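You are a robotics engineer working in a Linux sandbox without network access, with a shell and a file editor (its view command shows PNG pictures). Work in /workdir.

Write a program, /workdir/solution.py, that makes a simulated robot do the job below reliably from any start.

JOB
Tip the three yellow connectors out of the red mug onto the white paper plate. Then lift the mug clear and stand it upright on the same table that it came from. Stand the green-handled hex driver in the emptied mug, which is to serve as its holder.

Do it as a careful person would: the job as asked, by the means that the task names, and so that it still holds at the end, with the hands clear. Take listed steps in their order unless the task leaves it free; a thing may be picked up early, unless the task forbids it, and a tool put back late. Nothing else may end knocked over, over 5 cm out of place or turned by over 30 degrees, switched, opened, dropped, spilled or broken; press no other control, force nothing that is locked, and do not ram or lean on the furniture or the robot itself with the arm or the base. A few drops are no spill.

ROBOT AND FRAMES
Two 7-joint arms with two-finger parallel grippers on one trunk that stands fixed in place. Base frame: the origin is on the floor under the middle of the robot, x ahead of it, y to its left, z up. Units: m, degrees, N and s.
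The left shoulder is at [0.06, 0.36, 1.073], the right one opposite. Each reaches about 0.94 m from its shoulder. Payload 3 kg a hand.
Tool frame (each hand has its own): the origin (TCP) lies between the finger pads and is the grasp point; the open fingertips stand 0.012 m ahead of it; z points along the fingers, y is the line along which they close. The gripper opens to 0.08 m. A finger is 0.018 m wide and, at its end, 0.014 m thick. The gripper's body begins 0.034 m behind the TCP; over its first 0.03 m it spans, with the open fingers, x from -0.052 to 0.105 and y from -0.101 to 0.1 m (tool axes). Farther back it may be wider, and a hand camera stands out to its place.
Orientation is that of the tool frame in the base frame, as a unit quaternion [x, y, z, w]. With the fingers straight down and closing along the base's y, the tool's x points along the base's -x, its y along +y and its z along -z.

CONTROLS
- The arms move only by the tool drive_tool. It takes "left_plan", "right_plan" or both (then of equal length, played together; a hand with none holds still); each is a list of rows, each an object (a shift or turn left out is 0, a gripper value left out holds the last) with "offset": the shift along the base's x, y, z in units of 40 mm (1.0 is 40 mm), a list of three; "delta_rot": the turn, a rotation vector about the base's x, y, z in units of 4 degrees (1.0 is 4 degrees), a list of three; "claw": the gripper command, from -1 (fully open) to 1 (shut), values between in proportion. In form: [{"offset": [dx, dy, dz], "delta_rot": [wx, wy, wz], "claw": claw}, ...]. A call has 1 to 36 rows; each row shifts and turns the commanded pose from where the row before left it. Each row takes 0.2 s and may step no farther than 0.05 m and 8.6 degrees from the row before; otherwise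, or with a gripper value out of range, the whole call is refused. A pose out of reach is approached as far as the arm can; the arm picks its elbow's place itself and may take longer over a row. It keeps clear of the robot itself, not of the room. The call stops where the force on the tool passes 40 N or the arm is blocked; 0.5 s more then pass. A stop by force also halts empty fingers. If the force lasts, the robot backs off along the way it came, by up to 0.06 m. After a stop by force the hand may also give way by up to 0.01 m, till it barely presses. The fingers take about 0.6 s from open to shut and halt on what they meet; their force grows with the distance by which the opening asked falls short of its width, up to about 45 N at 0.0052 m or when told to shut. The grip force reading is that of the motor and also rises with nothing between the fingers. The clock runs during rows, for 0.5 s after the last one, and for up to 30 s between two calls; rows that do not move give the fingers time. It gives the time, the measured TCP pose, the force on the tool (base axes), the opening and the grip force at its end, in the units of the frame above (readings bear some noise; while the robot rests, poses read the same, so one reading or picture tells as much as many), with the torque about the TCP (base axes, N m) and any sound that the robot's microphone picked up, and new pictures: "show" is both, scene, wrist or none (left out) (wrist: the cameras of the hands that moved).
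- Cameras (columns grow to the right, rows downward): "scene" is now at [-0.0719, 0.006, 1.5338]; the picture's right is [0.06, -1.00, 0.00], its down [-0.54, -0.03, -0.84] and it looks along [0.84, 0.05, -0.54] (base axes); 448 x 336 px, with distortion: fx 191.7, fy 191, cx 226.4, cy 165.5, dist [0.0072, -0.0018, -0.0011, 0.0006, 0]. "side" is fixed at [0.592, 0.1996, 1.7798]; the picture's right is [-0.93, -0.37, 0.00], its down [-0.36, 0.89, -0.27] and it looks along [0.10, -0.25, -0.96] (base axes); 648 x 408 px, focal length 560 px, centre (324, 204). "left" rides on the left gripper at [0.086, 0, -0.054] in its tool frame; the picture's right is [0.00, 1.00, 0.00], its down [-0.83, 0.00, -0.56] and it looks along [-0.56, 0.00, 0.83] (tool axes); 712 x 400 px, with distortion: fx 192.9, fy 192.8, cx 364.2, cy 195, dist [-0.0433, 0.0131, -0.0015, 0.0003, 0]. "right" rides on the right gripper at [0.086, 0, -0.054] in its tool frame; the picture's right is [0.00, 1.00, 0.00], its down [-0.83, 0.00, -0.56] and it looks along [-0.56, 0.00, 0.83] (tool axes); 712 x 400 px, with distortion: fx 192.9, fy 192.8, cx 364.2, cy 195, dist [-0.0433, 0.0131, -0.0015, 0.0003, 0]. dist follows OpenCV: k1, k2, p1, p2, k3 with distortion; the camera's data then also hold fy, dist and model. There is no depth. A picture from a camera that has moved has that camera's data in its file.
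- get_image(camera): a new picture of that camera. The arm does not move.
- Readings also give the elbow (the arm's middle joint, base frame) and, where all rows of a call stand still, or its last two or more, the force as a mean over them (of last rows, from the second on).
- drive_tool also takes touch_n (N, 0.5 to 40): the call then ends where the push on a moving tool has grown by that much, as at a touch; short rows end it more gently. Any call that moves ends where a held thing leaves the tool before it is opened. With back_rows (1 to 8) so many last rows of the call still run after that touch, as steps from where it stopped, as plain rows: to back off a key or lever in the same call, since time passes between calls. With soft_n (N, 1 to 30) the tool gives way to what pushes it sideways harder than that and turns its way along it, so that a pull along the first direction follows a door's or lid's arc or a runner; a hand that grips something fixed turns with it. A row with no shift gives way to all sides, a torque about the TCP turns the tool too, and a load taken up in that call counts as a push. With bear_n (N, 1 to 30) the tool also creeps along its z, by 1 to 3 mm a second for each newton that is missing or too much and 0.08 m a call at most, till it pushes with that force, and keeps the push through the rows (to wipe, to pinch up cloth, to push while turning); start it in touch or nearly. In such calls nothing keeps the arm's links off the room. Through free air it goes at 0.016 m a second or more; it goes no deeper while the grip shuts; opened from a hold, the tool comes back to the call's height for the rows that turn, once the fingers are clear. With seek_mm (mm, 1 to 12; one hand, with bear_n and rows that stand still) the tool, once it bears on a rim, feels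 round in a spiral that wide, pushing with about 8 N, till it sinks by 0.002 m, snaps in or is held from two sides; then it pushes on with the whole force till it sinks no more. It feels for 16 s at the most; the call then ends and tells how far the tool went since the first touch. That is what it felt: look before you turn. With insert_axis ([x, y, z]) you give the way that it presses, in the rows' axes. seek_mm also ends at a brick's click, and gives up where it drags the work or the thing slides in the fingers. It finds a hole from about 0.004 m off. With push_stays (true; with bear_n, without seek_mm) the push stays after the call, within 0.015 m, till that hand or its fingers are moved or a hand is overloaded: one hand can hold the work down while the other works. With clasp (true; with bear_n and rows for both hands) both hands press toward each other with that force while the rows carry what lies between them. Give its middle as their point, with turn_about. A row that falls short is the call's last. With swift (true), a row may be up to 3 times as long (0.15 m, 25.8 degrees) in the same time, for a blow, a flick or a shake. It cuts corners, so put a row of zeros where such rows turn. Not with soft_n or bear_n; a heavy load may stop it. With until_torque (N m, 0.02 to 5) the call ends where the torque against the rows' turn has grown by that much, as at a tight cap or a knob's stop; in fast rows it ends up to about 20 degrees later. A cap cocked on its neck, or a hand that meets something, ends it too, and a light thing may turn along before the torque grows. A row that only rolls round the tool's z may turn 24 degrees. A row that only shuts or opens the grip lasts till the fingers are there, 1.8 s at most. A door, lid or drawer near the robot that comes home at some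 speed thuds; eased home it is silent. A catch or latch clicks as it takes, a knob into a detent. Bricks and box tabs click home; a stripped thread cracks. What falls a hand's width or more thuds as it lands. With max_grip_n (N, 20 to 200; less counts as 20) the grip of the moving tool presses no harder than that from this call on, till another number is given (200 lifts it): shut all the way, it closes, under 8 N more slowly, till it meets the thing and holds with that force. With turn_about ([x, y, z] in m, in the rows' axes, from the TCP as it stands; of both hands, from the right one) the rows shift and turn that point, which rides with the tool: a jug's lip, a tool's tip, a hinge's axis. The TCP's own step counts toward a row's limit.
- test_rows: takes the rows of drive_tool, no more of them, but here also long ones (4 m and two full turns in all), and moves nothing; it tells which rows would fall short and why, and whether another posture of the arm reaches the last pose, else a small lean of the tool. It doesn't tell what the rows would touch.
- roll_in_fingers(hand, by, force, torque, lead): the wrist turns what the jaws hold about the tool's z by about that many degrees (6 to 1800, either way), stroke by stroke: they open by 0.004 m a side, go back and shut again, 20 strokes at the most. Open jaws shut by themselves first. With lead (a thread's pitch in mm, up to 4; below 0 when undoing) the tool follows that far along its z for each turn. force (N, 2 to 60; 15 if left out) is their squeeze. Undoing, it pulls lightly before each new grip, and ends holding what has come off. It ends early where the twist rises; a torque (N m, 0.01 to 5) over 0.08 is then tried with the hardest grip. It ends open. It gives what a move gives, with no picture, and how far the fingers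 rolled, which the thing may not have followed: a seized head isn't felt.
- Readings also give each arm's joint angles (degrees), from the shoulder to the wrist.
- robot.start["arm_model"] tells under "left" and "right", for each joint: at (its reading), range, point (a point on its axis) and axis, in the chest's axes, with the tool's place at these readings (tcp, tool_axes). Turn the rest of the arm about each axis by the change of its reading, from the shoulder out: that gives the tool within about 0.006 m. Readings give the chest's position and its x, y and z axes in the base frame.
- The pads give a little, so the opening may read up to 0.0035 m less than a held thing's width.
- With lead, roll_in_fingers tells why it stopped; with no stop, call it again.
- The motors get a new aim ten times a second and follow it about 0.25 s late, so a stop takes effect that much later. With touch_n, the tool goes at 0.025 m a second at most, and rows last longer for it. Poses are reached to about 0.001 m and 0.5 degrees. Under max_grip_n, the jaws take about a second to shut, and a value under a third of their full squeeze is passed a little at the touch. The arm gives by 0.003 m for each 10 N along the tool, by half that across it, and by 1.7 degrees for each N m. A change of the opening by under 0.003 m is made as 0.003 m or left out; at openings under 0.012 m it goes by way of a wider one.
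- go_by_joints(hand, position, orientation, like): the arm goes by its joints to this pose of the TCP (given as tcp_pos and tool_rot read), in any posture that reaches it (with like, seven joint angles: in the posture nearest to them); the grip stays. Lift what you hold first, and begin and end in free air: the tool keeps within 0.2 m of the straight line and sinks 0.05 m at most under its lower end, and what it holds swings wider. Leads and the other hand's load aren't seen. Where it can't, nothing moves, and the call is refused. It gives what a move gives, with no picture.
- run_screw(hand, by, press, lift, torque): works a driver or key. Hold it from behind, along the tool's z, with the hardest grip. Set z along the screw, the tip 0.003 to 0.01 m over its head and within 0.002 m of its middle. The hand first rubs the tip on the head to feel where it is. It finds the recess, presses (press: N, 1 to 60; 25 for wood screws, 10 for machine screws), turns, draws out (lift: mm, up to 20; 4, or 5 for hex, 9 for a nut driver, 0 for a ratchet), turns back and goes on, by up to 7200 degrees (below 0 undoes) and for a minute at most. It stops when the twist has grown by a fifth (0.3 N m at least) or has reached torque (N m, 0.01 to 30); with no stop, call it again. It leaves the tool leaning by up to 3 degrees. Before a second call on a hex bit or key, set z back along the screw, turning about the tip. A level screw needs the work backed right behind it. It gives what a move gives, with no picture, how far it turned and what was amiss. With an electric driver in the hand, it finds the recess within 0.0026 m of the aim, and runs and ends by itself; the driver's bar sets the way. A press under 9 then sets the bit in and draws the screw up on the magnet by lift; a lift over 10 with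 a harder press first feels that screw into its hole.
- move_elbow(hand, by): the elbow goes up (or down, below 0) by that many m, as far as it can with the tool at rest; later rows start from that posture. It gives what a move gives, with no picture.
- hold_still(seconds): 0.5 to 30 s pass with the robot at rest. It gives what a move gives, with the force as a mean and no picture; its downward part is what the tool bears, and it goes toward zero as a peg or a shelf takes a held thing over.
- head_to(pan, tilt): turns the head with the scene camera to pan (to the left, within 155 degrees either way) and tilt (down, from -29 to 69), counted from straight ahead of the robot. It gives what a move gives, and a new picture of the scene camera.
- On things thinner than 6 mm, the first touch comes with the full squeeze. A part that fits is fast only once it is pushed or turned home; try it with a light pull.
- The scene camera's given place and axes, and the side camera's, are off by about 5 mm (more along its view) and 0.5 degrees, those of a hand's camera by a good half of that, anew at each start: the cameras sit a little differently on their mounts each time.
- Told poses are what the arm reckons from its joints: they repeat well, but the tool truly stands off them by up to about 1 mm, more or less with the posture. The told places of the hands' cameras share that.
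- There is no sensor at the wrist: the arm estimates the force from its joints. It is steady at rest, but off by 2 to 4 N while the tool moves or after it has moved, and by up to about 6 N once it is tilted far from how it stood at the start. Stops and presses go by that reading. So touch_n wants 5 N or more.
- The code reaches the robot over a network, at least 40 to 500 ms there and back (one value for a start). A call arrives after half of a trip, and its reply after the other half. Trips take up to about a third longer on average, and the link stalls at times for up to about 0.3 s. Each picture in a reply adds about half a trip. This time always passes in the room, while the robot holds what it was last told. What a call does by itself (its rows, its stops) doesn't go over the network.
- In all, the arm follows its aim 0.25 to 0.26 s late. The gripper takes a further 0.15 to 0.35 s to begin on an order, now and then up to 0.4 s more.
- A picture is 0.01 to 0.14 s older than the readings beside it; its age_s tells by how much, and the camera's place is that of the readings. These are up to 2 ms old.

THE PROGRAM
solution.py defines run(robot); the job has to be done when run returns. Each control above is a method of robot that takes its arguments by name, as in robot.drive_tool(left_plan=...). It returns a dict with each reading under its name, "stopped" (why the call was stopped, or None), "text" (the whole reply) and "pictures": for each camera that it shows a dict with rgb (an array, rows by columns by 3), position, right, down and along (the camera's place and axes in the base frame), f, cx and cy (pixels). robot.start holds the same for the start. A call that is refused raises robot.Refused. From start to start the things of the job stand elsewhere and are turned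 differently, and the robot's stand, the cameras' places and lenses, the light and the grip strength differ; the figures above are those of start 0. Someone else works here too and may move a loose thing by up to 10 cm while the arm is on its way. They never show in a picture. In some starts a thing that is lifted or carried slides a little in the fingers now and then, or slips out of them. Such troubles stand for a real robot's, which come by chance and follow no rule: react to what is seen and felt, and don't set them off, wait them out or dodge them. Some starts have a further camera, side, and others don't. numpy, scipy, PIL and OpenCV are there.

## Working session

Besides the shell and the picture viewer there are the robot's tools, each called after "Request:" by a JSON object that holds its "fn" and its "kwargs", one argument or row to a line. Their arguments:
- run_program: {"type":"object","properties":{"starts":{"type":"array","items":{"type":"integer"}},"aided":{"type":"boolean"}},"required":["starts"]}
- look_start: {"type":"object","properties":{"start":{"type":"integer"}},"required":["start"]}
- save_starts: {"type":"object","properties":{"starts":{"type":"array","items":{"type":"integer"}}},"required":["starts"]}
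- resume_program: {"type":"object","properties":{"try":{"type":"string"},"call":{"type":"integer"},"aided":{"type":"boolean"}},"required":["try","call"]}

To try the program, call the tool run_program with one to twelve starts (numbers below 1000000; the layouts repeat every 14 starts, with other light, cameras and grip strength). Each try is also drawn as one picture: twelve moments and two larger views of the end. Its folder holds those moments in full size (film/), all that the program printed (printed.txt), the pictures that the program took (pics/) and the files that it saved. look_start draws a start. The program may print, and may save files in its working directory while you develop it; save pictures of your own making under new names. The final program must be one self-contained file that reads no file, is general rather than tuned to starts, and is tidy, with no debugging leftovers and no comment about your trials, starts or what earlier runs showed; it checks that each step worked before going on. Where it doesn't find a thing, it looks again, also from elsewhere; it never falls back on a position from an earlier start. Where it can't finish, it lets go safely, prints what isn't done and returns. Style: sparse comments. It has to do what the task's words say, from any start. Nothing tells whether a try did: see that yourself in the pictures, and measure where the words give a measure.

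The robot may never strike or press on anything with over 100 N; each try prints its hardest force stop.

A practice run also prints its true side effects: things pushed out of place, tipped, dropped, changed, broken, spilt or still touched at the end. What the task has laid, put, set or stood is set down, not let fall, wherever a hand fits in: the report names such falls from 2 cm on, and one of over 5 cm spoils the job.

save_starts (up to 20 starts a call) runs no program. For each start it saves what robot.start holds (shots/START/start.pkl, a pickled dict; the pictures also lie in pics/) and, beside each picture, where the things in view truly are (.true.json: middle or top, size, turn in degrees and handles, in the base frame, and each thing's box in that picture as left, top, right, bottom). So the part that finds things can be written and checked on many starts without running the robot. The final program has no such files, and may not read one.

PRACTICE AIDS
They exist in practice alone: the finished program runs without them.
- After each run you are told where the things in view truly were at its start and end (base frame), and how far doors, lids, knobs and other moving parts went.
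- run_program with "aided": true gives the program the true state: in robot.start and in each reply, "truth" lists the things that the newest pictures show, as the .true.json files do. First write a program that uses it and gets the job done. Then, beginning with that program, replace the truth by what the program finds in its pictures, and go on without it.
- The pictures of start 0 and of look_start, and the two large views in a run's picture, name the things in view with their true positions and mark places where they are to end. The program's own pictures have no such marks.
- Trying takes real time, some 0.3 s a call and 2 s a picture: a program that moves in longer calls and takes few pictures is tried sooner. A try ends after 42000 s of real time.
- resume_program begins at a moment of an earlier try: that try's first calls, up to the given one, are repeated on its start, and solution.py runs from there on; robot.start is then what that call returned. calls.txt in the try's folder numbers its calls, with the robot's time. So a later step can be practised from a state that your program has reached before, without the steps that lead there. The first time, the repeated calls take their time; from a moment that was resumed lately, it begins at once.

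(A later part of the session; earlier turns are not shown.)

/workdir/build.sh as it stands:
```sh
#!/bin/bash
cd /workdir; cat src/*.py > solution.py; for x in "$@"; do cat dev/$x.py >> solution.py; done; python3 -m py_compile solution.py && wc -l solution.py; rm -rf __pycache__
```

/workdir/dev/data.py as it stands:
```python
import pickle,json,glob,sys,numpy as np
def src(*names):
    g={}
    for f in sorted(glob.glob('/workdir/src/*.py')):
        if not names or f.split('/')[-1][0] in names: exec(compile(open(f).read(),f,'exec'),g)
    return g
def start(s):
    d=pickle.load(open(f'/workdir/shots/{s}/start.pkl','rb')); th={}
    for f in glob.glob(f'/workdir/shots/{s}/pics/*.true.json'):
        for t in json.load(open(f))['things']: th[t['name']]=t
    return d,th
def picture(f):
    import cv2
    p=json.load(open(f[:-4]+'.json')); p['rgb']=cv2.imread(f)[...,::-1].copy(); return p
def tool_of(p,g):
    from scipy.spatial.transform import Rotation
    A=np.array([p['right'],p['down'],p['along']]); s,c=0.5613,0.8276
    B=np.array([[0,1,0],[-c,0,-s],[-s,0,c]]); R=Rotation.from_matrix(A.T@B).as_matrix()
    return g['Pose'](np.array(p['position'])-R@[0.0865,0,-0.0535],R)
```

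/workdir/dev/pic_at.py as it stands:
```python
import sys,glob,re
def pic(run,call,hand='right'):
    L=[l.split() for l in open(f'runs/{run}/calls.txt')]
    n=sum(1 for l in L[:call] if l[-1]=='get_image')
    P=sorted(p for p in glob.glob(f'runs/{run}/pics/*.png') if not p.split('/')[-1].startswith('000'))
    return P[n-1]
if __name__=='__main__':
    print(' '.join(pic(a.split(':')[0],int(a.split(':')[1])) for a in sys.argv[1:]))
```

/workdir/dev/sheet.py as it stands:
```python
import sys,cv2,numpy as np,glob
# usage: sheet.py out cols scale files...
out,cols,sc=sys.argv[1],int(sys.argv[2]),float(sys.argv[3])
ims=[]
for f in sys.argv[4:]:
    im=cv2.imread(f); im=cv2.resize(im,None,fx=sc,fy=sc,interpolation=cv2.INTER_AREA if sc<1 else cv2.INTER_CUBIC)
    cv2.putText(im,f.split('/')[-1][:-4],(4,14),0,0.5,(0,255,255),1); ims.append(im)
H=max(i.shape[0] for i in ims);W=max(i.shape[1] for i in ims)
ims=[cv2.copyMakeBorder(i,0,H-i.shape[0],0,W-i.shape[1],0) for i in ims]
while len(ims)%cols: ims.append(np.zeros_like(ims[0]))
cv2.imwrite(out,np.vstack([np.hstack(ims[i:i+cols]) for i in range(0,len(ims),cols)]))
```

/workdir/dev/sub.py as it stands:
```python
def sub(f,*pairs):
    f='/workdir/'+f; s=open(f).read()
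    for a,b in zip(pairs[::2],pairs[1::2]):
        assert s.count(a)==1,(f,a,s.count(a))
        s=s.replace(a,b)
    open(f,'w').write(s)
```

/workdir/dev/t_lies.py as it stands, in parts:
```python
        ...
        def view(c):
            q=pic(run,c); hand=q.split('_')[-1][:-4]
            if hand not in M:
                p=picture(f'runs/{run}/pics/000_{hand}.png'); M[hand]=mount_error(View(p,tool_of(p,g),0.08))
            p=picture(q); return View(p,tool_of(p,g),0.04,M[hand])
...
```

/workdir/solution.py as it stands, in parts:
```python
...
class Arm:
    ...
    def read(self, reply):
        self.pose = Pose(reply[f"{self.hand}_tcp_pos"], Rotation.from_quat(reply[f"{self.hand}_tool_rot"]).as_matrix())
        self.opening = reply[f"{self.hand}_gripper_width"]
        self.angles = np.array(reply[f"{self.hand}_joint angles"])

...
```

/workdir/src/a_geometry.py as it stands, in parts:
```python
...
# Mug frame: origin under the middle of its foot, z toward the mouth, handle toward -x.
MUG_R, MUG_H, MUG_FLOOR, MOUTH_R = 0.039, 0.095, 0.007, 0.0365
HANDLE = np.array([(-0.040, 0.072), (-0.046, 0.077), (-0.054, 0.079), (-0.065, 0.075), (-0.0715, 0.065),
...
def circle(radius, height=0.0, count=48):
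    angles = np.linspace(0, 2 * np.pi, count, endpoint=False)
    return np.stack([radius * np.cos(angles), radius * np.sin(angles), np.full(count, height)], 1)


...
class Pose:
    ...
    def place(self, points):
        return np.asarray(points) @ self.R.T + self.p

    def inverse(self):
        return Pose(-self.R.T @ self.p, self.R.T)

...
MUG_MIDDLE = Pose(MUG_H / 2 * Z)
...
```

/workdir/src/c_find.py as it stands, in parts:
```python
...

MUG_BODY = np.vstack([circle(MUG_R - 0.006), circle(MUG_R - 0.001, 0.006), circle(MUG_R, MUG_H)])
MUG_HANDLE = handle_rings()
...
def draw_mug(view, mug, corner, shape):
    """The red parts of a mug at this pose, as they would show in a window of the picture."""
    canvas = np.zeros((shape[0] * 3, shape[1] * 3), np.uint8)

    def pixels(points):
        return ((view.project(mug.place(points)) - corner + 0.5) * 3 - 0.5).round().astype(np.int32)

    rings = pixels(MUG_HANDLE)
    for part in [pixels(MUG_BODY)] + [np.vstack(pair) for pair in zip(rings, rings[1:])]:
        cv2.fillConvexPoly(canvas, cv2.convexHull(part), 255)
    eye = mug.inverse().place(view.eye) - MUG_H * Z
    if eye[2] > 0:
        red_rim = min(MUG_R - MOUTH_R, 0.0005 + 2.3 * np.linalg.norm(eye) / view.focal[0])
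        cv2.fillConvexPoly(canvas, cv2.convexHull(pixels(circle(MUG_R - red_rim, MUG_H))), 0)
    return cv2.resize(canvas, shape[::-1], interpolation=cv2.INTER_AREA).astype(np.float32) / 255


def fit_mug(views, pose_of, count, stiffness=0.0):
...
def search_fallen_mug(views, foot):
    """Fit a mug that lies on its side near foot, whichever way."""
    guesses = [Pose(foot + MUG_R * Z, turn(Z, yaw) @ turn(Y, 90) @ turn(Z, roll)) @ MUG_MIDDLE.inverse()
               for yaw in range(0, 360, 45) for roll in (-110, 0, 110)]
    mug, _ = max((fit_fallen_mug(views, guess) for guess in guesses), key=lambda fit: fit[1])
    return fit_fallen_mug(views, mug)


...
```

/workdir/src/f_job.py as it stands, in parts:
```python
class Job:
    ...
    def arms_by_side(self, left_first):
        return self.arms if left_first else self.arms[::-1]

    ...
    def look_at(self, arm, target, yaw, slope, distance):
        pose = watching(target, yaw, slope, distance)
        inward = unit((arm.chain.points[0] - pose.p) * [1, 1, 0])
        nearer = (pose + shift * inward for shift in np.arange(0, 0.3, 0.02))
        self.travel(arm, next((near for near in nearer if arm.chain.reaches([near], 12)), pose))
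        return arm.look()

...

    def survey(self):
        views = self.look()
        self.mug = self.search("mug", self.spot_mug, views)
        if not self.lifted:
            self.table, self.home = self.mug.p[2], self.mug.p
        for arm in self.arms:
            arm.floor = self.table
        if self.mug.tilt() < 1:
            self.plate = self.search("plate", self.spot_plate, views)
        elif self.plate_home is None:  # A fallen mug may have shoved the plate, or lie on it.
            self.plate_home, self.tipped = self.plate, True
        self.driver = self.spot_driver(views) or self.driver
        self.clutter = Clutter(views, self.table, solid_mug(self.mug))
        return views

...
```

```bash
cd /workdir && cat dev/t_fallen.py && cat dev/drop.py && cat dev/probe.py && cat runs/050_start200/log.txt | head -60
```

```text
import sys; sys.path.insert(0,'dev')
from data import *; from pic_at import pic
import re,time
g=src(); globals().update(g)
for s in ('049_start200','049_start201','049_start202','049_start198','050_start200','050_start209','050_start199'):
    run=s; log=open(f'runs/{run}/log.txt').read()
    m=re.search(r'c(\d+) search_fallen_mug (.*)',log); c=int(m[1])
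    V=[View(p,tool_of(p,g)) for p in (picture(pic(run,c-1)),picture(pic(run,c)))]
    red=locate_red(V); t=time.time()
    mug,ov=search_fallen_mug(V,np.append(red[:2],0.74))
    print(s,round(ov,2),mug.place([-0.019,0,0.0475]).round(3),'axis yaw',round(azimuth(mug.R[:,2])),'tilt',round(mug.tilt()),'handle z',round(-mug.R[2,0],2),round(time.time()-t,1),'|',m[2][-32:])

# ---- dev: emulate a slip-out at a chosen tilt ----
_carry, _D = Arm.carry, {}
def _dcarry(self, poses, **o):
    if self.load is MUG_POINTS and 'done' not in _D:
        if 'at' not in _D:
            rng = np.random.default_rng(int(self.robot.start['left_tcp_pos'][2] * 1e4) + SEED)
            _D['at'], _D['back'], _D['peak'] = rng.choice(DROPS), False, 0
            LOG('will drop at', _D['at'])
        path = subdivide(self.pose @ self.held, poses, 0.02, 5)
        for i, p in enumerate(path):
            t = p.tilt(); _D['peak'] = max(_D['peak'], t)
            if (_D['at'] > 0 and t >= _D['at']) or (_D['at'] < 0 and _D['peak'] > 110 and t <= -_D['at']):
                _carry(self, path[:i + 1], **o); _D['done'] = 1
                self.grip(0.024); self.robot.hold_still(seconds=1.0); self.grip(0)
                LOG('DROPPED', t, self.opening)
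                self.load = self.held = None
                raise Setback('it slipped out of the fingers (emulated)')
    return _carry(self, poses, **o)
Arm.carry = _dcarry
SEED, DROPS = 0, [40, 48, 60, 80, -60]
Job.stand_driver = lambda self: None


# ---- dev probe ----
import time as _time, traceback as _tb
_run, _T, _S = run, {}, {'t': 0, 'n': 0}
_log = open('log.txt', 'w')
def LOG(*a):
    print(f"{_S['t']:.0f}s c{_S['n']}", *a, file=_log, flush=True)
def _mm(v): return np.round(np.asarray(v) * 1000).astype(int).tolist()
class _Proxy:
    def __init__(s, r): s.__dict__['r'] = r
    def __getattr__(s, n):
        f = getattr(s.r, n)
        if n in ('start', 'Refused'): return f
        def g(**k):
            o = f(**k); _S['n'] += 1; _note(o)
            if o.get('stopped'): LOG('  STOP', o['stopped'][:100])
            if o.get('sound'): LOG('  SOUND', o['sound'])
            if n == 'test_rows' and 'would fall short' in o['text']: LOG('  test_rows', o['text'][:200].replace('\n', ' '))
            return o
        return g
def _note(o):
    _S['t'] = o.get('time', _S['t'])
    for h in ('left', 'right'): _S[h] = o.get(h + '_grip_force', _S.get(h))
    for t in o.get('truth') or []: _T[t['name']] = t
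    if o.get('truth'): _T['conn'] = [t['centre'] for t in o['truth'] if t['name'] == 'power connector']
def _vs(kind, P):
    if P is None: return 'None'
    if kind == 'plate':
        return f"{_mm(P)}" + (f" err {_mm((P - _T['paper plate']['centre'])[:2])}" if 'paper plate' in _T else '')
    name, c = ('mug', [-0.019, 0, 0.0475]) if kind == 'mug' else ('hex driver', [0.0335, 0, 0])
    tilt = P.tilt() if kind == 'mug' else np.degrees(np.arcsin(-P.R[2, 0]))
    s = f"{_mm(P.p)} yaw {azimuth(P.R[:, 0]):.0f} tilt {tilt:.0f}"
    if name in _T: s += f" | err {_mm(P.place(c) - _T[name]['centre'])} true yaw {_T[name]['yaw']} tilt {_T[name]['tilt']}"
    return s
def _hook(owner, name, say):
    f = getattr(owner, name) if owner else globals()[name]
    def g(*a, **k):
        t0 = _time.process_time()
        try: r = f(*a, **k)
        except Setback as e:
            LOG(name, 'SETBACK', e); raise
        LOG(name, say(a, r), f'({_time.process_time() - t0:.1f})' if _time.process_time() - t0 > 1 else ''); return r
    if owner: setattr(owner, name, g)
    else: globals()[name] = g
def _grip(g): return f"p {_mm(g.p)} z {np.round(g.R[:, 2], 2)} x {np.round(g.R[:, 0], 2)}"
_hook(Job, 'spot_mug', lambda a, r: _vs('mug', r))
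_hook(None, 'find_plate', lambda a, r: _vs('plate', r[0]) + f' score {r[1]:.2f}')
_hook(Job, 'spot_driver', lambda a, r: _vs('driver', r))
_hook(None, 'fit_held_mug', lambda a, r: f"ov {r[1]:.2f} tcp in mug {_mm(r[0].inverse().p)} " + _vs('mug', a[0].tool @ r[0]))
_hook(None, 'measure_held_driver', lambda a, r: 'None' if r is None else f"tip in tool {_mm(r.place(TIP * X))} " + _vs('driver', a[1] @ r))
_hook(None, 'yellow_in_mug', lambda a, r: r)
_hook(None, 'mug_hooked', lambda a, r: f'{r} tcp {_mm(a[0].tool.p)} ' + str([(_T[n]['centre'], _T[n]['tilt']) for n in ('mug',) if n in _T]))
_hook(None, 'driver_stands_in', lambda a, r: r)
_hook(None, 'driver_lies_at', lambda a, r: r)
_hook(None, 'find_connectors', lambda a, r: f"{[(_mm((p - a[1])[:2]), n) for p, n in r]} true {[_mm((c - a[1])) for c in _T.get('conn', [])]}")
_hook(Job, 'plan_pour', lambda a, r: r and (r[0].hand, _grip(r[1]), r[2:]))
_hook(Job, 'plan_driver', lambda a, r: f"{_grip(r[0])} yaw {r[1]} room {a[0].clutter.room((a[0].driver @ r[0]).place(HAND)):.3f} spare {a[1].chain.solve(a[0].driver @ r[0])[1]:.0f}")
_hook(Job, 'off_the_edge', lambda a, r: _mm(r))
for _n in ('refit_mug', 'search_mug', 'search_fallen_mug'): _hook(None, _n, lambda a, r: f'ov {r[1]:.2f} ' + _vs('mug', r[0]))
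_hook(Job, 'plan_move', lambda a, r: (r[0].hand, _grip(r[1]), azimuth(r[2][-1].R[:, 0])))
_hook(Job, 'take_connector', lambda a, r: a[1].opening)
_hook(Job, 'free_spot', lambda a, r: _mm(r - a[0].home))
_hook(Job, 'take_mug', lambda a, r: f"table {a[0].table:.4f} w {a[1].opening} force {_S.get(a[1].hand)}")
_hook(Job, 'take_driver', lambda a, r: f"w {a[1].opening} " + _vs('driver', a[1].pose @ a[1].held))
_hook(Job, 'let_go', lambda a, r: f"z {a[1].pose.backed(-0.075).p[2]:.4f} " + str([(n, _T[n]['centre'], _T[n]['tilt']) for n in ('mug', 'hex driver') if n in _T]))
for _n in ('empty_mug', 'pour', 'put_mug', 'check_connectors', 'lay_driver', 'insert_driver', 'stand_driver', 'clear_hands', 'lower_loads', 'unhook', 'set_mug_down'): _hook(Job, _n, lambda a, r: 'done')
_ci = Clutter.__init__
def _cinit(s, views, table, thing, *k):
    _ci(s, views, table, thing, *k); c = thing.mean(0)
    def ij(P): return np.clip(np.round((P[:, :2] - c[:2]) / 0.008 + 40).astype(int), 0, 80)
    H = np.zeros((81, 81)); k = ij(s.covered.data); H[80 - k[:, 0], 80 - k[:, 1]] = 0.025
    k = ij(s.things.data); np.maximum.at(H, (80 - k[:, 0], 80 - k[:, 1]), s.things.data[:, 2] - table)
    im = cv2.applyColorMap((np.clip(H / 0.15, 0, 1) * 255).astype(np.uint8), cv2.COLORMAP_JET); k = ij(thing); im[80 - k[:, 0], 80 - k[:, 1]] = 255
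    k = ij(s.beyond.data); im[80 - k[:, 0], 80 - k[:, 1]] = 60
    cv2.imwrite(f"clutter{_S['n']:03d}.png", cv2.resize(im, (400, 400), interpolation=0))
Clutter.__init__ = _cinit
def run(robot):
    _note(robot.start)
    try: _run(_Proxy(robot))
    except Exception: LOG(_tb.format_exc()); raise
    LOG('END')
0s c2 search_mug ov 0.86 [659, 21, 739] yaw -1 tilt 0 | err [-2, 1, -1] true yaw 180.0 tilt 0 
0s c2 spot_mug [659, 21, 739] yaw -1 tilt 0 | err [-2, 1, -1] true yaw 180.0 tilt 0 
0s c2 find_plate [667, -259, 739] err [-2, 5] score 0.68 
0s c2 spot_driver [625, 319, 747] yaw -5 tilt -0 | err [-1, 0, -1] true yaw -4.0 tilt 0 
4s c4 plan_pour ('right', 'p [-64, 0, 70] z [ 0.84  0.   -0.54] x [0.54 0.   0.84]', (array([0.01, 0.  , 0.  ]), -125, 0.5)) 
12s c7 refit_mug ov 0.87 [659, 20, 738] yaw 0 tilt 0 | err [-2, -1, -2] true yaw 180.0 tilt 0 
15s c10 refit_mug ov 0.87 [659, 20, 739] yaw 0 tilt 0 | err [-2, 0, -1] true yaw 180.0 tilt 0 
17s c12 refit_mug ov 0.87 [659, 20, 739] yaw 0 tilt 0 | err [-2, 0, 0] true yaw 180.0 tilt 0 
19s c14 refit_mug ov 0.83 [659, 20, 739] yaw 0 tilt 0 | err [-2, 0, 0] true yaw 180.0 tilt 0 
20s c16 refit_mug ov 0.84 [659, 20, 739] yaw 0 tilt 0 | err [-2, 0, 0] true yaw 180.0 tilt 0 
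22s c17 will drop at 48
23s c19 fit_held_mug ov 0.84 tcp in mug [-63, 0, 72] [660, 19, 769] yaw -0 tilt 1 | err [-1, 0, -1] true yaw -180.0 tilt 0 
23s c19 take_mug table 0.7393 w 0.0139 force 25.6 (1.2)
23s c19 find_plate [667, -261, 739] err [-2, 3] score 0.74 
27s c21 fit_held_mug ov 0.85 tcp in mug [-63, 1, 72] [691, -78, 770] yaw -46 tilt 0 | err [-2, 0, -1] true yaw 134.0 tilt 1 
27s c21 find_plate [669, -259, 739] err [0, 5] score 0.71 
31s c23 fit_held_mug ov 0.68 tcp in mug [-64, 0, 72] [728, -141, 793] yaw -94 tilt 46 | err [-2, 1, -1] true yaw 86.0 tilt 49 
37s c27 DROPPED 49.922439573091275 0.0
37s c27 pour SETBACK it slipped out of the fingers (emulated)
37s c27 empty_mug SETBACK it slipped out of the fingers (emulated)
37s c28 mug_hooked False tcp [729, -155, 889] [([0.829, -0.23, 0.771], 89)] 
37s c28 unhook done 
41s c30 clear_hands done 
41s c32 refit_mug ov 0.00 [666, 23, 739] yaw 10 tilt 0 | err [-182, 249, 16] true yaw -2.0 tilt 89 
41s c32 search_mug ov 0.54 [826, -234, 739] yaw -25 tilt 0 | err [-20, 4, 16] true yaw -2.0 tilt 89 
41s c32 search_fallen_mug ov 0.81 [814, -274, 772] yaw 4 tilt 88 | err [-25, 3, 19] true yaw -2.0 tilt 89 (4.6)
41s c32 spot_mug [814, -274, 772] yaw 4 tilt 88 | err [-25, 3, 19] true yaw -2.0 tilt 89 (5.3)
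41s c32 spot_driver [625, 320, 748] yaw -5 tilt -0 | err [-1, 1, 0] true yaw -4.0 tilt 0 
41s c32 free_spot [0, -10, 1] 
41s c32 plan_move SETBACK no arm can get at the mug
41s c32 empty_mug SETBACK no arm can get at the mug
41s c32 clear_hands done 
41s c34 refit_mug ov 0.82 [814, -274, 772] yaw 4 tilt 88 | err [-25, 3, 19] true yaw -2.0 tilt 89 
41s c34 search_mug ov 0.54 [823, -234, 739] yaw -29 tilt 0 | err [-23, 5, 16] true yaw -2.0 tilt 89 
41s c34 search_fallen_mug ov 0.81 [813, -274, 772] yaw 3 tilt 88 | err [-27, 3, 19] true yaw -2.0 tilt 89 (4.6)
41s c34 spot_mug [813, -274, 772] yaw 3 tilt 88 | err [-27, 3, 19] true yaw -2.0 tilt 89 (5.2)
41s c34 spot_driver [625, 320, 748] yaw -4 tilt -0 | err [-1, 1, 0] true yaw -4.0 tilt 0 
41s c34 free_spot [0, -10, 1] 
41s c35 plan_move ('right', 'p [-64, 0, 70] z [ 0.84  0.   -0.54] x [0.54 0.   0.84]', np.float64(1.8871199754690342e-14)) 
63s c38 refit_mug ov 0.84 [812, -285, 777] yaw -10 tilt 94 | err [-25, -5, 18] true yaw -2.0 tilt 89 
66s c41 refit_mug ov 0.71 [812, -286, 777] yaw -9 tilt 94 | err [-25, -7, 18] true yaw -2.0 tilt 89 
68s c43 refit_mug ov 0.65 [812, -285, 777] yaw -9 tilt 94 | err [-25, -6, 18] true yaw -2.0 tilt 89 
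70s c45 refit_mug ov 0.48 [812, -284, 779] yaw -8 tilt 94 | err [-26, -5, 20] true yaw -2.0 tilt 89 
70s c45 take_mug SETBACK the mug is not where it was
70s c45 empty_mug SETBACK the mug is not where it was
83s c49 clear_hands done 
83s c51 refit_mug ov 0.82 [814, -274, 774] yaw 0 tilt 91 | err [-31, 3, 14] true yaw -2.0 tilt 89 
83s c51 search_mug ov 0.52 [819, -243, 739] yaw -58 tilt 0 | err [-21, 3, 16] true yaw -2.0 tilt 89 
83s c51 search_fallen_mug ov 0.82 [815, -274, 770] yaw 5 tilt 87 | err [-24, 3, 18] true yaw -2.0 tilt 89 (4.5)
83s c51 spot_mug [815, -274, 770] yaw 5 tilt 87 | err [-24, 3, 18] true yaw -2.0 tilt 89 (5.2)
83s c51 spot_driver [625, 320, 748] yaw -5 tilt -0 | err [-1, 1, 0] true yaw -4.0 tilt 0 
83s c51 free_spot [0, -10, 1] 
83s c51 plan_move SETBACK no arm can get at the mug
83s c51 empty_mug SETBACK no arm can get at the mug
83s c51 clear_hands done 
83s c53 refit_mug ov 0.82 [815, -274, 770] yaw 5 tilt 87 | err [-24, 3, 18] true yaw -2.0 tilt 89 
83s c53 search_mug ov 0.54 [825, -236, 739] yaw -27 tilt 0 | err [-21, 2, 16] true yaw -2.0 tilt 89 
83s c53 search_fallen_mug ov 0.82 [814, -274, 771] yaw 5 tilt 88 | err [-24, 3, 18] true yaw -2.0 tilt 89 (4.7)
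83s c53 spot_mug [814, -274, 771] yaw 5 tilt 88 | err [-24, 3, 18] true yaw -2.0 tilt 89 (5.3)
83s c53 spot_driver [625, 320, 748] yaw -5 tilt -0 | err [-1, 1, 0] true yaw -4.0 tilt 0 
```

```bash
cd /workdir && python3 - <<'E'
import sys; sys.path.insert(0,'dev')
from pic_at import pic
print(pic('050_start200',31),pic('050_start200',32),pic('050_start200',38))
E
ls runs/050_start200 runs/050_start200/pics | head -50
```

```text
runs/050_start200/pics/037_left.png runs/050_start200/pics/038_right.png runs/050_start200/pics/047_right.png
runs/050_start200:
calls.txt
clutter002.png
clutter007.png
clutter032.png
clutter034.png
clutter038.png
clutter051.png
clutter053.png
clutter055.png
clutter057.png
clutter059.png
film
film.png
log.txt
pics
printed.txt
solution.py

runs/050_start200/pics:
000_left.json
000_left.png
000_right.json
000_right.png
000_scene.json
000_scene.png
000_side.json
000_side.png
001_left.json
001_left.png
002_right.json
002_right.png
009_right.json
009_right.png
012_right.json
012_right.png
014_right.json
014_right.png
017_right.json
017_right.png
019_right.json
019_right.png
022_right.json
022_right.png
025_right.json
025_right.png
027_right.json
027_right.png
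033_right.json
033_right.png
```

```bash
cd /workdir && python3 dev/sheet.py view/a.png 2 1 runs/050_start200/pics/037_left.png runs/050_start200/pics/038_right.png runs/050_start200/pics/047_right.png runs/050_start200/pics/000_side.png
```

```text
(no output)
```

View /workdir/view/a.png

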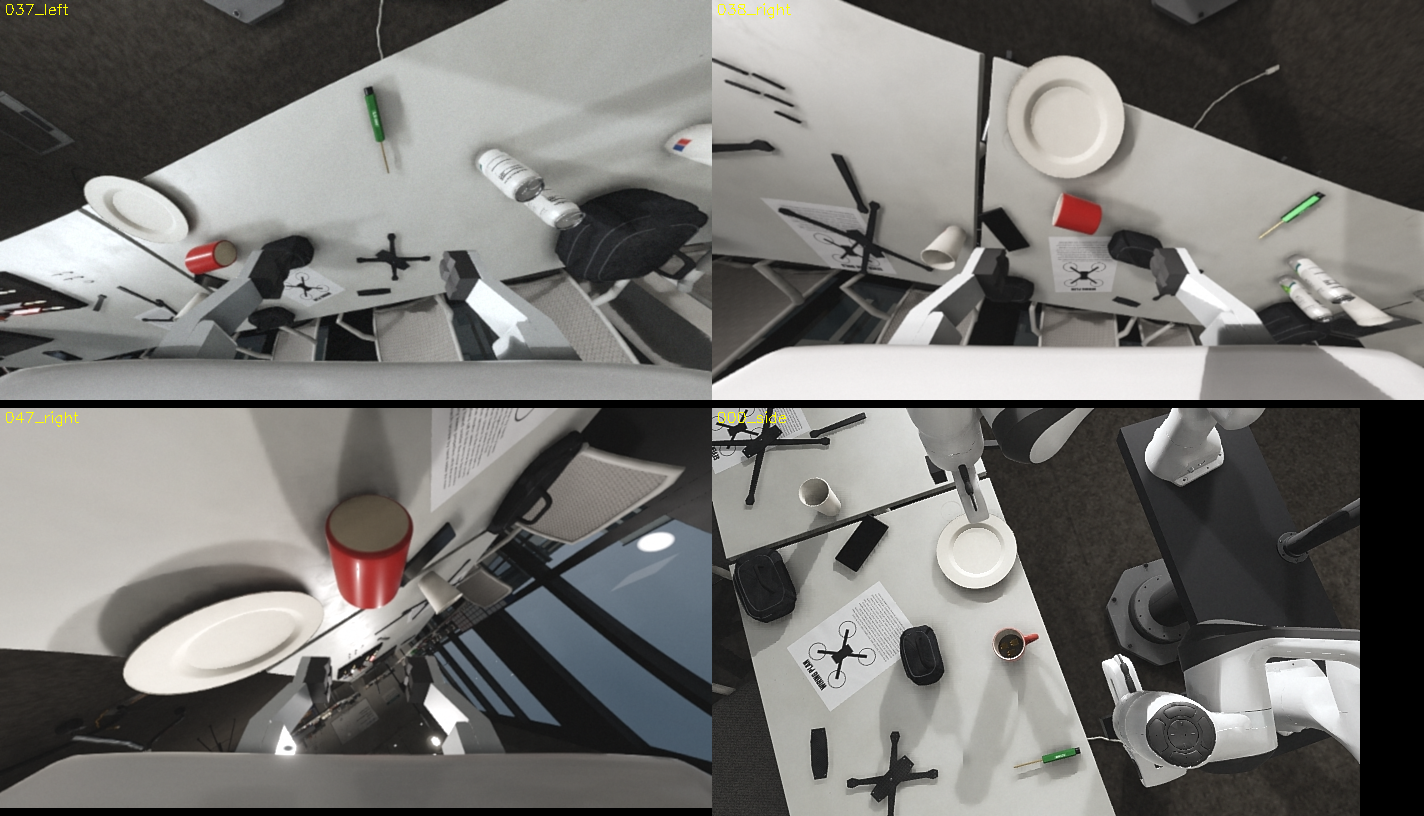

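```bash
cd /workdir && python3 - <<'E'
import sys; sys.path.insert(0,'dev')
from sub import sub
sub('src/c_find.py',
'''    eye = mug.inverse().place(view.eye) - MUG_H * Z
    if eye[2] > 0:
        red_rim = min(MUG_R - MOUTH_R, 0.0005 + 2.3 * np.linalg.norm(eye) / view.focal[0])
        cv2.fillConvexPoly(canvas, cv2.convexHull(pixels(circle(MUG_R - red_rim, MUG_H))), 0)
''',
'''    eye = mug.inverse().place(view.eye)
    if eye[2] > MUG_H:
        red_rim = min(MUG_R - MOUTH_R, 0.0005 + 2.3 * np.linalg.norm(eye - MUG_H * Z) / view.focal[0])
        cv2.fillConvexPoly(canvas, cv2.convexHull(pixels(circle(MUG_R - red_rim, MUG_H))), 0)
    elif eye[2] < 0:
        cv2.fillConvexPoly(canvas, cv2.convexHull(pixels(circle(FOOT_R))), 0)
''',
'MUG_BODY = np.vstack([circle(MUG_R - 0.006),','MUG_BODY = np.vstack([circle(FOOT_R),')
sub('src/a_geometry.py','MUG_R, MUG_H, MUG_FLOOR, MOUTH_R = 0.039, 0.095, 0.007, 0.0365','MUG_R, MUG_H, MUG_FLOOR, MOUTH_R, FOOT_R = 0.039, 0.095, 0.007, 0.0365, 0.033')
sub('src/f_job.py',
'''        elif self.plate_home is None:  # A fallen mug may have shoved the plate, or lie on it.
            self.plate_home, self.tipped = self.plate, True
''',
'''        else:
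            views += self.inspect_fallen_mug(views)
            if self.plate_home is None:  # It may have shoved the plate, or lie on it.
                self.plate_home, self.tipped = self.plate, True
''',
'''    def survey(self):
''',
'''    def inspect_fallen_mug(self, views):
        """From afar its handle may be hidden, and its foot may pass for its mouth."""
        middle = (self.mug @ MUG_MIDDLE).p
        close = [self.look_at(self.arms_by_side(middle[1] > 0)[0], middle, yaw, 70, 0.28) for yaw in (-50, 50)]
        self.mug, _ = search_fallen_mug(views + close, np.append(middle[:2], self.table))
        return close

    def survey(self):
''')
E
python3 dev/t_fallen.py; ./build.sh probe drop
```

```text
049_start200 0.9 [ 0.695 -0.214  0.799] axis yaw -103 tilt 85 handle z 0.97 5.1 | 35] true yaw 138.0 tilt 84 (1.8)
049_start201 0.83 [ 0.721 -0.164  0.794] axis yaw -95 tilt 88 handle z 0.99 4.7 | 34] true yaw 144.0 tilt 84 (1.8)
049_start202 0.83 [ 0.653 -0.078  0.771] axis yaw -123 tilt 86 handle z -0.44 5.3 | -1] true yaw 149.0 tilt 86 (2.0)
049_start198 0.88 [ 0.635 -0.087  0.769] axis yaw -123 tilt 89 handle z -0.44 5.6 |  0] true yaw 146.0 tilt 89 (2.0)
050_start200 0.88 [ 0.826 -0.228  0.769] axis yaw -91 tilt 91 handle z -0.44 4.7 |  19] true yaw -2.0 tilt 89 (4.6)
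050_start209 0.91 [ 0.842 -0.272  0.773] axis yaw -103 tilt 90 handle z -0.33 4.5 | 22] true yaw -14.0 tilt 89 (4.8)
050_start199 0.85 [ 0.601 -0.047  0.77 ] axis yaw -141 tilt 90 handle z -0.44 5.0 | -2] true yaw 125.0 tilt 89 (4.6)
1510 solution.py
```

Request:
{"fn": "run_program", "kwargs": {
  "starts": [199,200,202,209],
  "aided": true
}}

```text
start 199: the program ran to its end; ended at 256 s after 154 calls; force stops 0; side effects: none; picture: runs/051_start199/film.png
truly, at the start (base frame, m): mug middle [0.642, 0.07, 0.787], turned 180.0 degrees; paper plate middle [0.664, -0.185, 0.749], turned 85.0 degrees; power connector middle [0.646, 0.062, 0.751], turned 0.0 degrees; second window-side table top top [0.925, 0.413, 0.74], turned -88.0 degrees; hex driver middle [0.813, 0.389, 0.748], turned 129.0 degrees
truly, at the end (base frame, m): mug middle [0.641, 0.07, 0.787], turned -178.0 degrees; paper plate middle [0.664, -0.18, 0.749], turned 81.0 degrees; power connector middle [0.682, -0.162, 0.753], turned 36.0 degrees; power connector middle [0.693, -0.174, 0.753], turned 89.0 degrees; power connector middle [0.692, -0.153, 0.753], turned -42.0 degrees; second window-side table top top [0.925, 0.413, 0.74], turned -88.0 degrees; hex driver middle [0.813, 0.389, 0.748], turned 129.0 degrees; mobile phone middle [0.965, -0.336, 0.744], turned -50.0 degrees; slim can middle [0.782, 0.566, 0.807], turned 55.0 degrees; tool pouch middle [0.887, 0.023, 0.791], turned 90.0 degrees
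Setback: it slipped out of the fingers (emulated)

start 200: the program ran to its end; ended at 285 s after 175 calls; force stops 0; side effects: none; picture: runs/051_start200/film.png
truly, at the start (base frame, m): mug middle [0.642, 0.02, 0.787], turned 180.0 degrees; paper plate middle [0.669, -0.264, 0.749], turned 69.0 degrees; power connector middle [0.646, 0.012, 0.751], turned 0.0 degrees; power connector middle [0.674, 0.012, 0.751], turned 0.0 degrees; power connector middle [0.66, 0.035, 0.751], turned 0.0 degrees; second window-side table top top [0.925, 0.363, 0.74], turned -88.0 degrees; hex driver middle [0.659, 0.316, 0.748], turned -4.0 degrees
truly, at the end (base frame, m): mug middle [0.641, 0.021, 0.787], turned -178.0 degrees; paper plate middle [0.67, -0.264, 0.749], turned 73.0 degrees; power connector middle [0.665, -0.255, 0.749], turned -130.0 degrees; power connector middle [0.703, -0.236, 0.753], turned 8.0 degrees; power connector middle [0.703, -0.256, 0.753], turned 36.0 degrees; second window-side table top top [0.925, 0.363, 0.74], turned -88.0 degrees; hex driver middle [0.659, 0.316, 0.748], turned -4.0 degrees; tool pouch middle [0.887, -0.027, 0.791], turned 90.0 degrees; slim can middle [0.782, 0.516, 0.807], turned 55.0 degrees; mobile phone middle [0.965, -0.386, 0.744], turned -50.0 degrees
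Setback: the mug has slid in the fingers
Setback: it slipped out of the fingers (emulated)

start 202: the program ran to its end; ended at 280 s after 155 calls; force stops 0; side effects: none; picture: runs/051_start202/film.png
truly, at the start (base frame, m): mug middle [0.642, 0.02, 0.787], turned 180.0 degrees; paper plate middle [0.685, -0.198, 0.749], turned 99.0 degrees; power connector middle [0.646, 0.012, 0.751], turned 0.0 degrees; power connector middle [0.674, 0.012, 0.751], turned 0.0 degrees; power connector middle [0.66, 0.035, 0.751], turned 0.0 degrees; second window-side table top top [0.925, 0.363, 0.74], turned -88.0 degrees; hex driver middle [0.608, 0.324, 0.748], turned -62.0 degrees
truly, at the end (base frame, m): mug middle [0.64, 0.02, 0.787], turned 180.0 degrees; paper plate middle [0.686, -0.198, 0.749], turned 80.0 degrees; power connector middle [0.697, -0.233, 0.749], turned -166.0 degrees; power connector middle [0.706, -0.197, 0.749], turned 79.0 degrees; power connector middle [0.676, -0.202, 0.753], turned -36.0 degrees; second window-side table top top [0.925, 0.363, 0.74], turned -88.0 degrees; hex driver middle [0.608, 0.324, 0.748], turned -62.0 degrees; tool pouch middle [0.887, -0.027, 0.791], turned 90.0 degrees; slim can middle [0.782, 0.516, 0.807], turned 55.0 degrees; mobile phone middle [0.965, -0.386, 0.744], turned -50.0 degrees; build sheet middle [1.052, -0.117, 0.74], its own corners [[0.877, -0.069, 0.74], [0.949, -0.267, 0.74], [1.228, -0.165, 0.741], [1.156, 0.032, 0.74]], 100% lying open
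Setback: it slipped out of the fingers (emulated)

start 209: the program ran to its end; ended at 259 s after 154 calls; force stops 0; side effects: none; picture: runs/051_start209/film.png
truly, at the start (base frame, m): mug middle [0.642, 0.02, 0.787], turned 180.0 degrees; paper plate middle [0.678, -0.297, 0.749], turned 165.0 degrees; power connector middle [0.646, 0.012, 0.751], turned 0.0 degrees; power connector middle [0.674, 0.012, 0.751], turned 0.0 degrees; power connector middle [0.66, 0.035, 0.751], turned 0.0 degrees; second window-side table top top [0.925, 0.363, 0.74], turned -88.0 degrees; hex driver middle [0.742, 0.219, 0.748], turned 40.0 degrees; slim can middle [0.782, 0.516, 0.807], turned 55.0 degrees
truly, at the end (base frame, m): mug middle [0.642, 0.021, 0.787], turned -180.0 degrees; paper plate middle [0.676, -0.291, 0.749], turned 160.0 degrees; power connector middle [0.689, -0.275, 0.753], turned 161.0 degrees; power connector middle [0.685, -0.259, 0.753], turned -122.0 degrees; power connector middle [0.702, -0.248, 0.749], turned -117.0 degrees; second window-side table top top [0.925, 0.363, 0.74], turned -88.0 degrees; hex driver middle [0.742, 0.219, 0.748], turned 40.0 degrees; slim can middle [0.782, 0.516, 0.807], turned 55.0 degrees; tool pouch middle [0.887, -0.027, 0.791], turned 90.0 degrees; mobile phone middle [0.965, -0.386, 0.744], turned -50.0 degrees
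Setback: it slipped out of the fingers (emulated)
```

View /workdir/runs/051_start200/film.png

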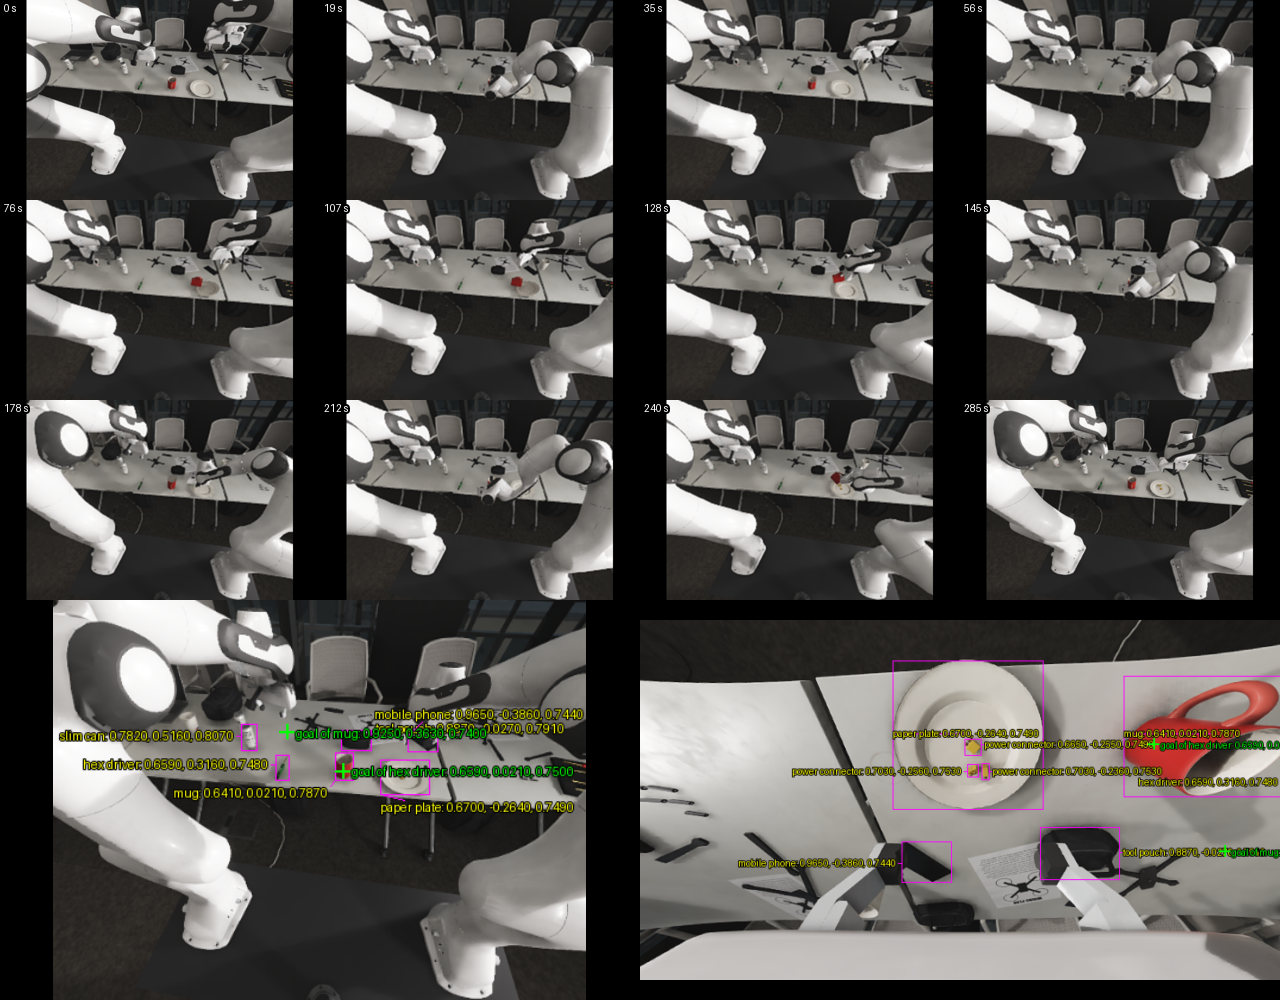

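```bash
cd /workdir && grep -v -e refit_mug -e find_plate runs/051_start200/log.txt | cut -c1-170 | head -70
```

```text
0s c2 search_mug ov 0.85 [659, 20, 739] yaw -1 tilt 0 | err [-2, 1, -1] true yaw 180.0 tilt 0 
0s c2 spot_mug [659, 20, 739] yaw -1 tilt 0 | err [-2, 1, -1] true yaw 180.0 tilt 0 
0s c2 spot_driver [625, 319, 747] yaw -4 tilt -0 | err [-1, 0, -1] true yaw -4.0 tilt 0 
5s c4 plan_pour ('right', 'p [-64, 0, 70] z [ 0.84  0.   -0.54] x [0.54 0.   0.84]', (array([0.01, 0.  , 0.  ]), -125, 0.5)) 
22s c17 will drop at 48
24s c19 fit_held_mug ov 0.69 tcp in mug [-60, 5, 95] [652, 18, 743] yaw 4 tilt 3 | err [0, -2, 0] true yaw 180.0 tilt 5 
26s c20   STOP stopped in row 4 (right hand): the force on the tool changed by as much as was asked; the commanded 
29s c22 let_go z 0.8333 [('mug', [0.638, 0.02, 0.787], 0), ('hex driver', [0.659, 0.316, 0.748], 0)] 
29s c22 lower_loads done 
29s c22 take_mug SETBACK the mug has slid in the fingers
29s c22 empty_mug SETBACK the mug has slid in the fingers
38s c25 clear_hands done 
38s c27 spot_mug [654, 21, 739] yaw 1 tilt 0 | err [-3, 0, -1] true yaw 180.0 tilt 0 
38s c27 spot_driver [625, 320, 747] yaw -4 tilt -0 | err [-1, 2, -1] true yaw -4.0 tilt 0 
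42s c29 plan_pour ('right', 'p [-64, 0, 70] z [ 0.84  0.   -0.54] x [0.54 0.   0.84]', (array([0.01, 0.  , 0.  ]), -125, 0.5)) 
60s c44 fit_held_mug ov 0.86 tcp in mug [-64, -2, 71] [656, 18, 768] yaw -2 tilt 1 | err [-2, 0, -1] true yaw -180.0 tilt 1 
60s c44 take_mug table 0.7389 w 0.0139 force 26.0 (1.2)
64s c46 fit_held_mug ov 0.88 tcp in mug [-64, -1, 72] [686, -75, 764] yaw -46 tilt 4 | err [-1, 0, 0] true yaw 135.0 tilt 5 
68s c48 fit_held_mug ov 0.68 tcp in mug [-65, 0, 72] [728, -142, 793] yaw -93 tilt 46 | err [-1, 0, -1] true yaw 88.0 tilt 48 
73s c52 DROPPED 50.45539879022411 0.0
73s c52 pour SETBACK it slipped out of the fingers (emulated)
73s c52 empty_mug SETBACK it slipped out of the fingers (emulated)
73s c53 mug_hooked False tcp [727, -156, 891] [([0.71, -0.207, 0.8], 82)] 
73s c53 unhook done 
80s c56 clear_hands done 
80s c58 search_mug ov 0.46 [721, -196, 739] yaw 44 tilt 0 | err [-3, -2, -14] true yaw 134.0 tilt 82 
80s c58 search_fallen_mug ov 0.90 [719, -161, 776] yaw -25 tilt 86 | err [-3, 2, -3] true yaw 134.0 tilt 82 (4.9)
80s c58 spot_mug [719, -161, 776] yaw -25 tilt 86 | err [-3, 2, -3] true yaw 134.0 tilt 82 (5.5)
94s c62 search_fallen_mug ov 0.95 [721, -163, 774] yaw -31 tilt 84 | err [-2, 1, -3] true yaw 134.0 tilt 82 (10.8)
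94s c62 spot_driver [625, 320, 747] yaw -5 tilt -0 | err [-1, 1, -1] true yaw -4.0 tilt 0 
94s c62 free_spot [0, 0, 0] 
107s c64 plan_move ('right', 'p [-64, 0, 70] z [ 0.84  0.   -0.54] x [0.54 0.   0.84]', np.float64(1.124485077031092e-14)) 
124s c79 fit_held_mug ov 0.88 tcp in mug [-63, 1, 72] [721, -164, 805] yaw -50 tilt 81 | err [-1, 1, 0] true yaw 133.0 tilt 82 
124s c79 take_mug table 0.7389 w 0.0139 force 25.6 (1.4)
126s c81 fit_held_mug ov 0.87 tcp in mug [-63, 0, 71] [721, -164, 821] yaw -50 tilt 81 | err [-1, 0, -1] true yaw 133.0 tilt 82 
128s c83 fit_held_mug ov 0.85 tcp in mug [-64, 1, 71] [704, -164, 818] yaw -36 tilt 74 | err [-1, 0, -1] true yaw 146.0 tilt 75 
131s c85 fit_held_mug ov 0.84 tcp in mug [-69, 2, 74] [686, -188, 805] yaw -13 tilt 51 | err [-1, -1, -1] true yaw 167.0 tilt 52 
134s c87 fit_held_mug ov 0.83 tcp in mug [-69, 2, 74] [688, -202, 801] yaw 2 tilt 31 | err [0, 0, -1] true yaw -179.0 tilt 33 
136s c89 fit_held_mug ov 0.83 tcp in mug [-69, 2, 74] [700, -207, 787] yaw 1 tilt 13 | err [-1, -1, 0] true yaw 180.0 tilt 15 
138s c91 fit_held_mug ov 0.82 tcp in mug [-69, 2, 75] [713, -208, 784] yaw -0 tilt 0 | err [-1, 0, -1] true yaw 178.0 tilt 1 
138s c91 spot_driver None 
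138s c91 free_spot [0, 0, 0] 
141s c93 fit_held_mug ov 0.82 tcp in mug [-69, 2, 75] [659, 20, 774] yaw 0 tilt 0 | err [-2, -1, -1] true yaw 179.0 tilt 1 
145s c95   STOP stopped in row 9 (right hand): the force on the tool changed by as much as was asked; the commanded 
149s c97 let_go z 0.8137 [('mug', [0.64, 0.021, 0.787], 0), ('hex driver', [0.659, 0.316, 0.748], 0)] 
149s c97 set_mug_down done 
149s c97 put_mug done (1.5)
158s c100 clear_hands done 
158s c102 spot_mug [657, 22, 739] yaw -1 tilt 0 | err [-2, 2, -1] true yaw 179.0 tilt 0 
158s c102 spot_driver [625, 320, 747] yaw -5 tilt -0 | err [-1, 1, -1] true yaw -4.0 tilt 0 
167s c106 find_connectors [] true [[26, 313, 24], [28, 317, 12], [32, 328, 24]] 
192s c115 find_connectors [] true [[12, 275, 24], [14, 279, 12], [18, 290, 24]] 
196s c117 clear_hands done 
196s c119 spot_mug [657, 22, 739] yaw -1 tilt 0 | err [-2, 2, -1] true yaw 179.0 tilt 0 
196s c119 spot_driver [625, 320, 747] yaw -4 tilt -0 | err [-1, 2, -1] true yaw -4.0 tilt 0 
203s c122 yellow_in_mug True 
205s c124 plan_pour ('right', 'p [-64, 0, 70] z [ 0.84  0.   -0.54] x [0.54 0.   0.84]', (array([0.01, 0.  , 0.  ]), -125, 0.5)) 
223s c139 fit_held_mug ov 0.86 tcp in mug [-64, 1, 72] [658, 19, 769] yaw -1 tilt 1 | err [-1, -1, -1] true yaw 179.0 tilt 1 
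223s c139 take_mug table 0.7389 w 0.0139 force 26.2 (1.1)
227s c141 fit_held_mug ov 0.87 tcp in mug [-64, 1, 73] [692, -76, 769] yaw -47 tilt 0 | err [-1, 0, -1] true yaw 132.0 tilt 1 
231s c143 fit_held_mug ov 0.66 tcp in mug [-67, 0, 73] [726, -146, 791] yaw -94 tilt 45 | err [-2, 0, -2] true yaw 85.0 tilt 48 
235s c145 fit_held_mug ov 0.83 tcp in mug [-64, -1, 71] [759, -150, 819] yaw 64 tilt 96 | err [0, 1, 0] true yaw -125.0 tilt 98 
237s c147 fit_held_mug ov 0.82 tcp in mug [-64, -1, 71] [753, -156, 827] yaw 59 tilt 102 | err [0, 0, 0] true yaw -128.0 tilt 103 
240s c149 fit_held_mug ov 0.80 tcp in mug [-63, -2, 70] [747, -164, 840] yaw 57 tilt 111 | err [-1, 0, 0] true yaw -129.0 tilt 112 
243s c151 fit_held_mug ov 0.80 tcp in mug [-64, -3, 71] [740, -173, 850] yaw 56 tilt 120 | err [-1, -1, 0] true yaw -129.0 tilt 121 
243s c151 yellow_in_mug False 
243s c151 pour done (1.6)
245s c153 fit_held_mug ov 0.80 tcp in mug [-64, -3, 70] [740, -174, 865] yaw 54 tilt 120 | err [0, 0, 0] true yaw -129.0 tilt 121 
248s c155 fit_held_mug ov 0.85 tcp in mug [-64, -1, 71] [745, -145, 818] yaw -106 tilt 71 | err [-1, 0, 0] true yaw 77.0 tilt 72 
252s c157 fit_held_mug ov 0.54 tcp in mug [-70, 1, 84] [709, -139, 788] yaw -77 tilt 16 | err [-2, -6, -5] true yaw 102.0 tilt 26 (1.1)
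```

```bash
cd /workdir && ./build.sh && awk 'length>120{print FILENAME": "FNR}' solution.py; python3 - <<'E'
import ast,re
s=open('/workdir/solution.py').read(); t=ast.parse(s)
names=set()
for n in ast.walk(t):
    if isinstance(n,(ast.FunctionDef,ast.ClassDef)): names.add(n.name)
for n in t.body:
    if isinstance(n,ast.Assign):
        for x in ast.walk(n.targets[0]):
            if isinstance(x,ast.Name): names.add(x.id)
print([n for n in names if len(re.findall(r'\b'+n+r'\b',s))<2])
E
python3 -m pyflakes solution.py 2>&1 | head; md5sum solution.py; rm -rf dev/src_v8; cp -r src dev/src_v8; cp solution.py dev/solution_052.py
```

```text
1406 solution.py
['__matmul__', '__add__']
python3.13: No module named pyflakes
2e34eecd955534bf1b84b776e29de7cc  solution.py
```

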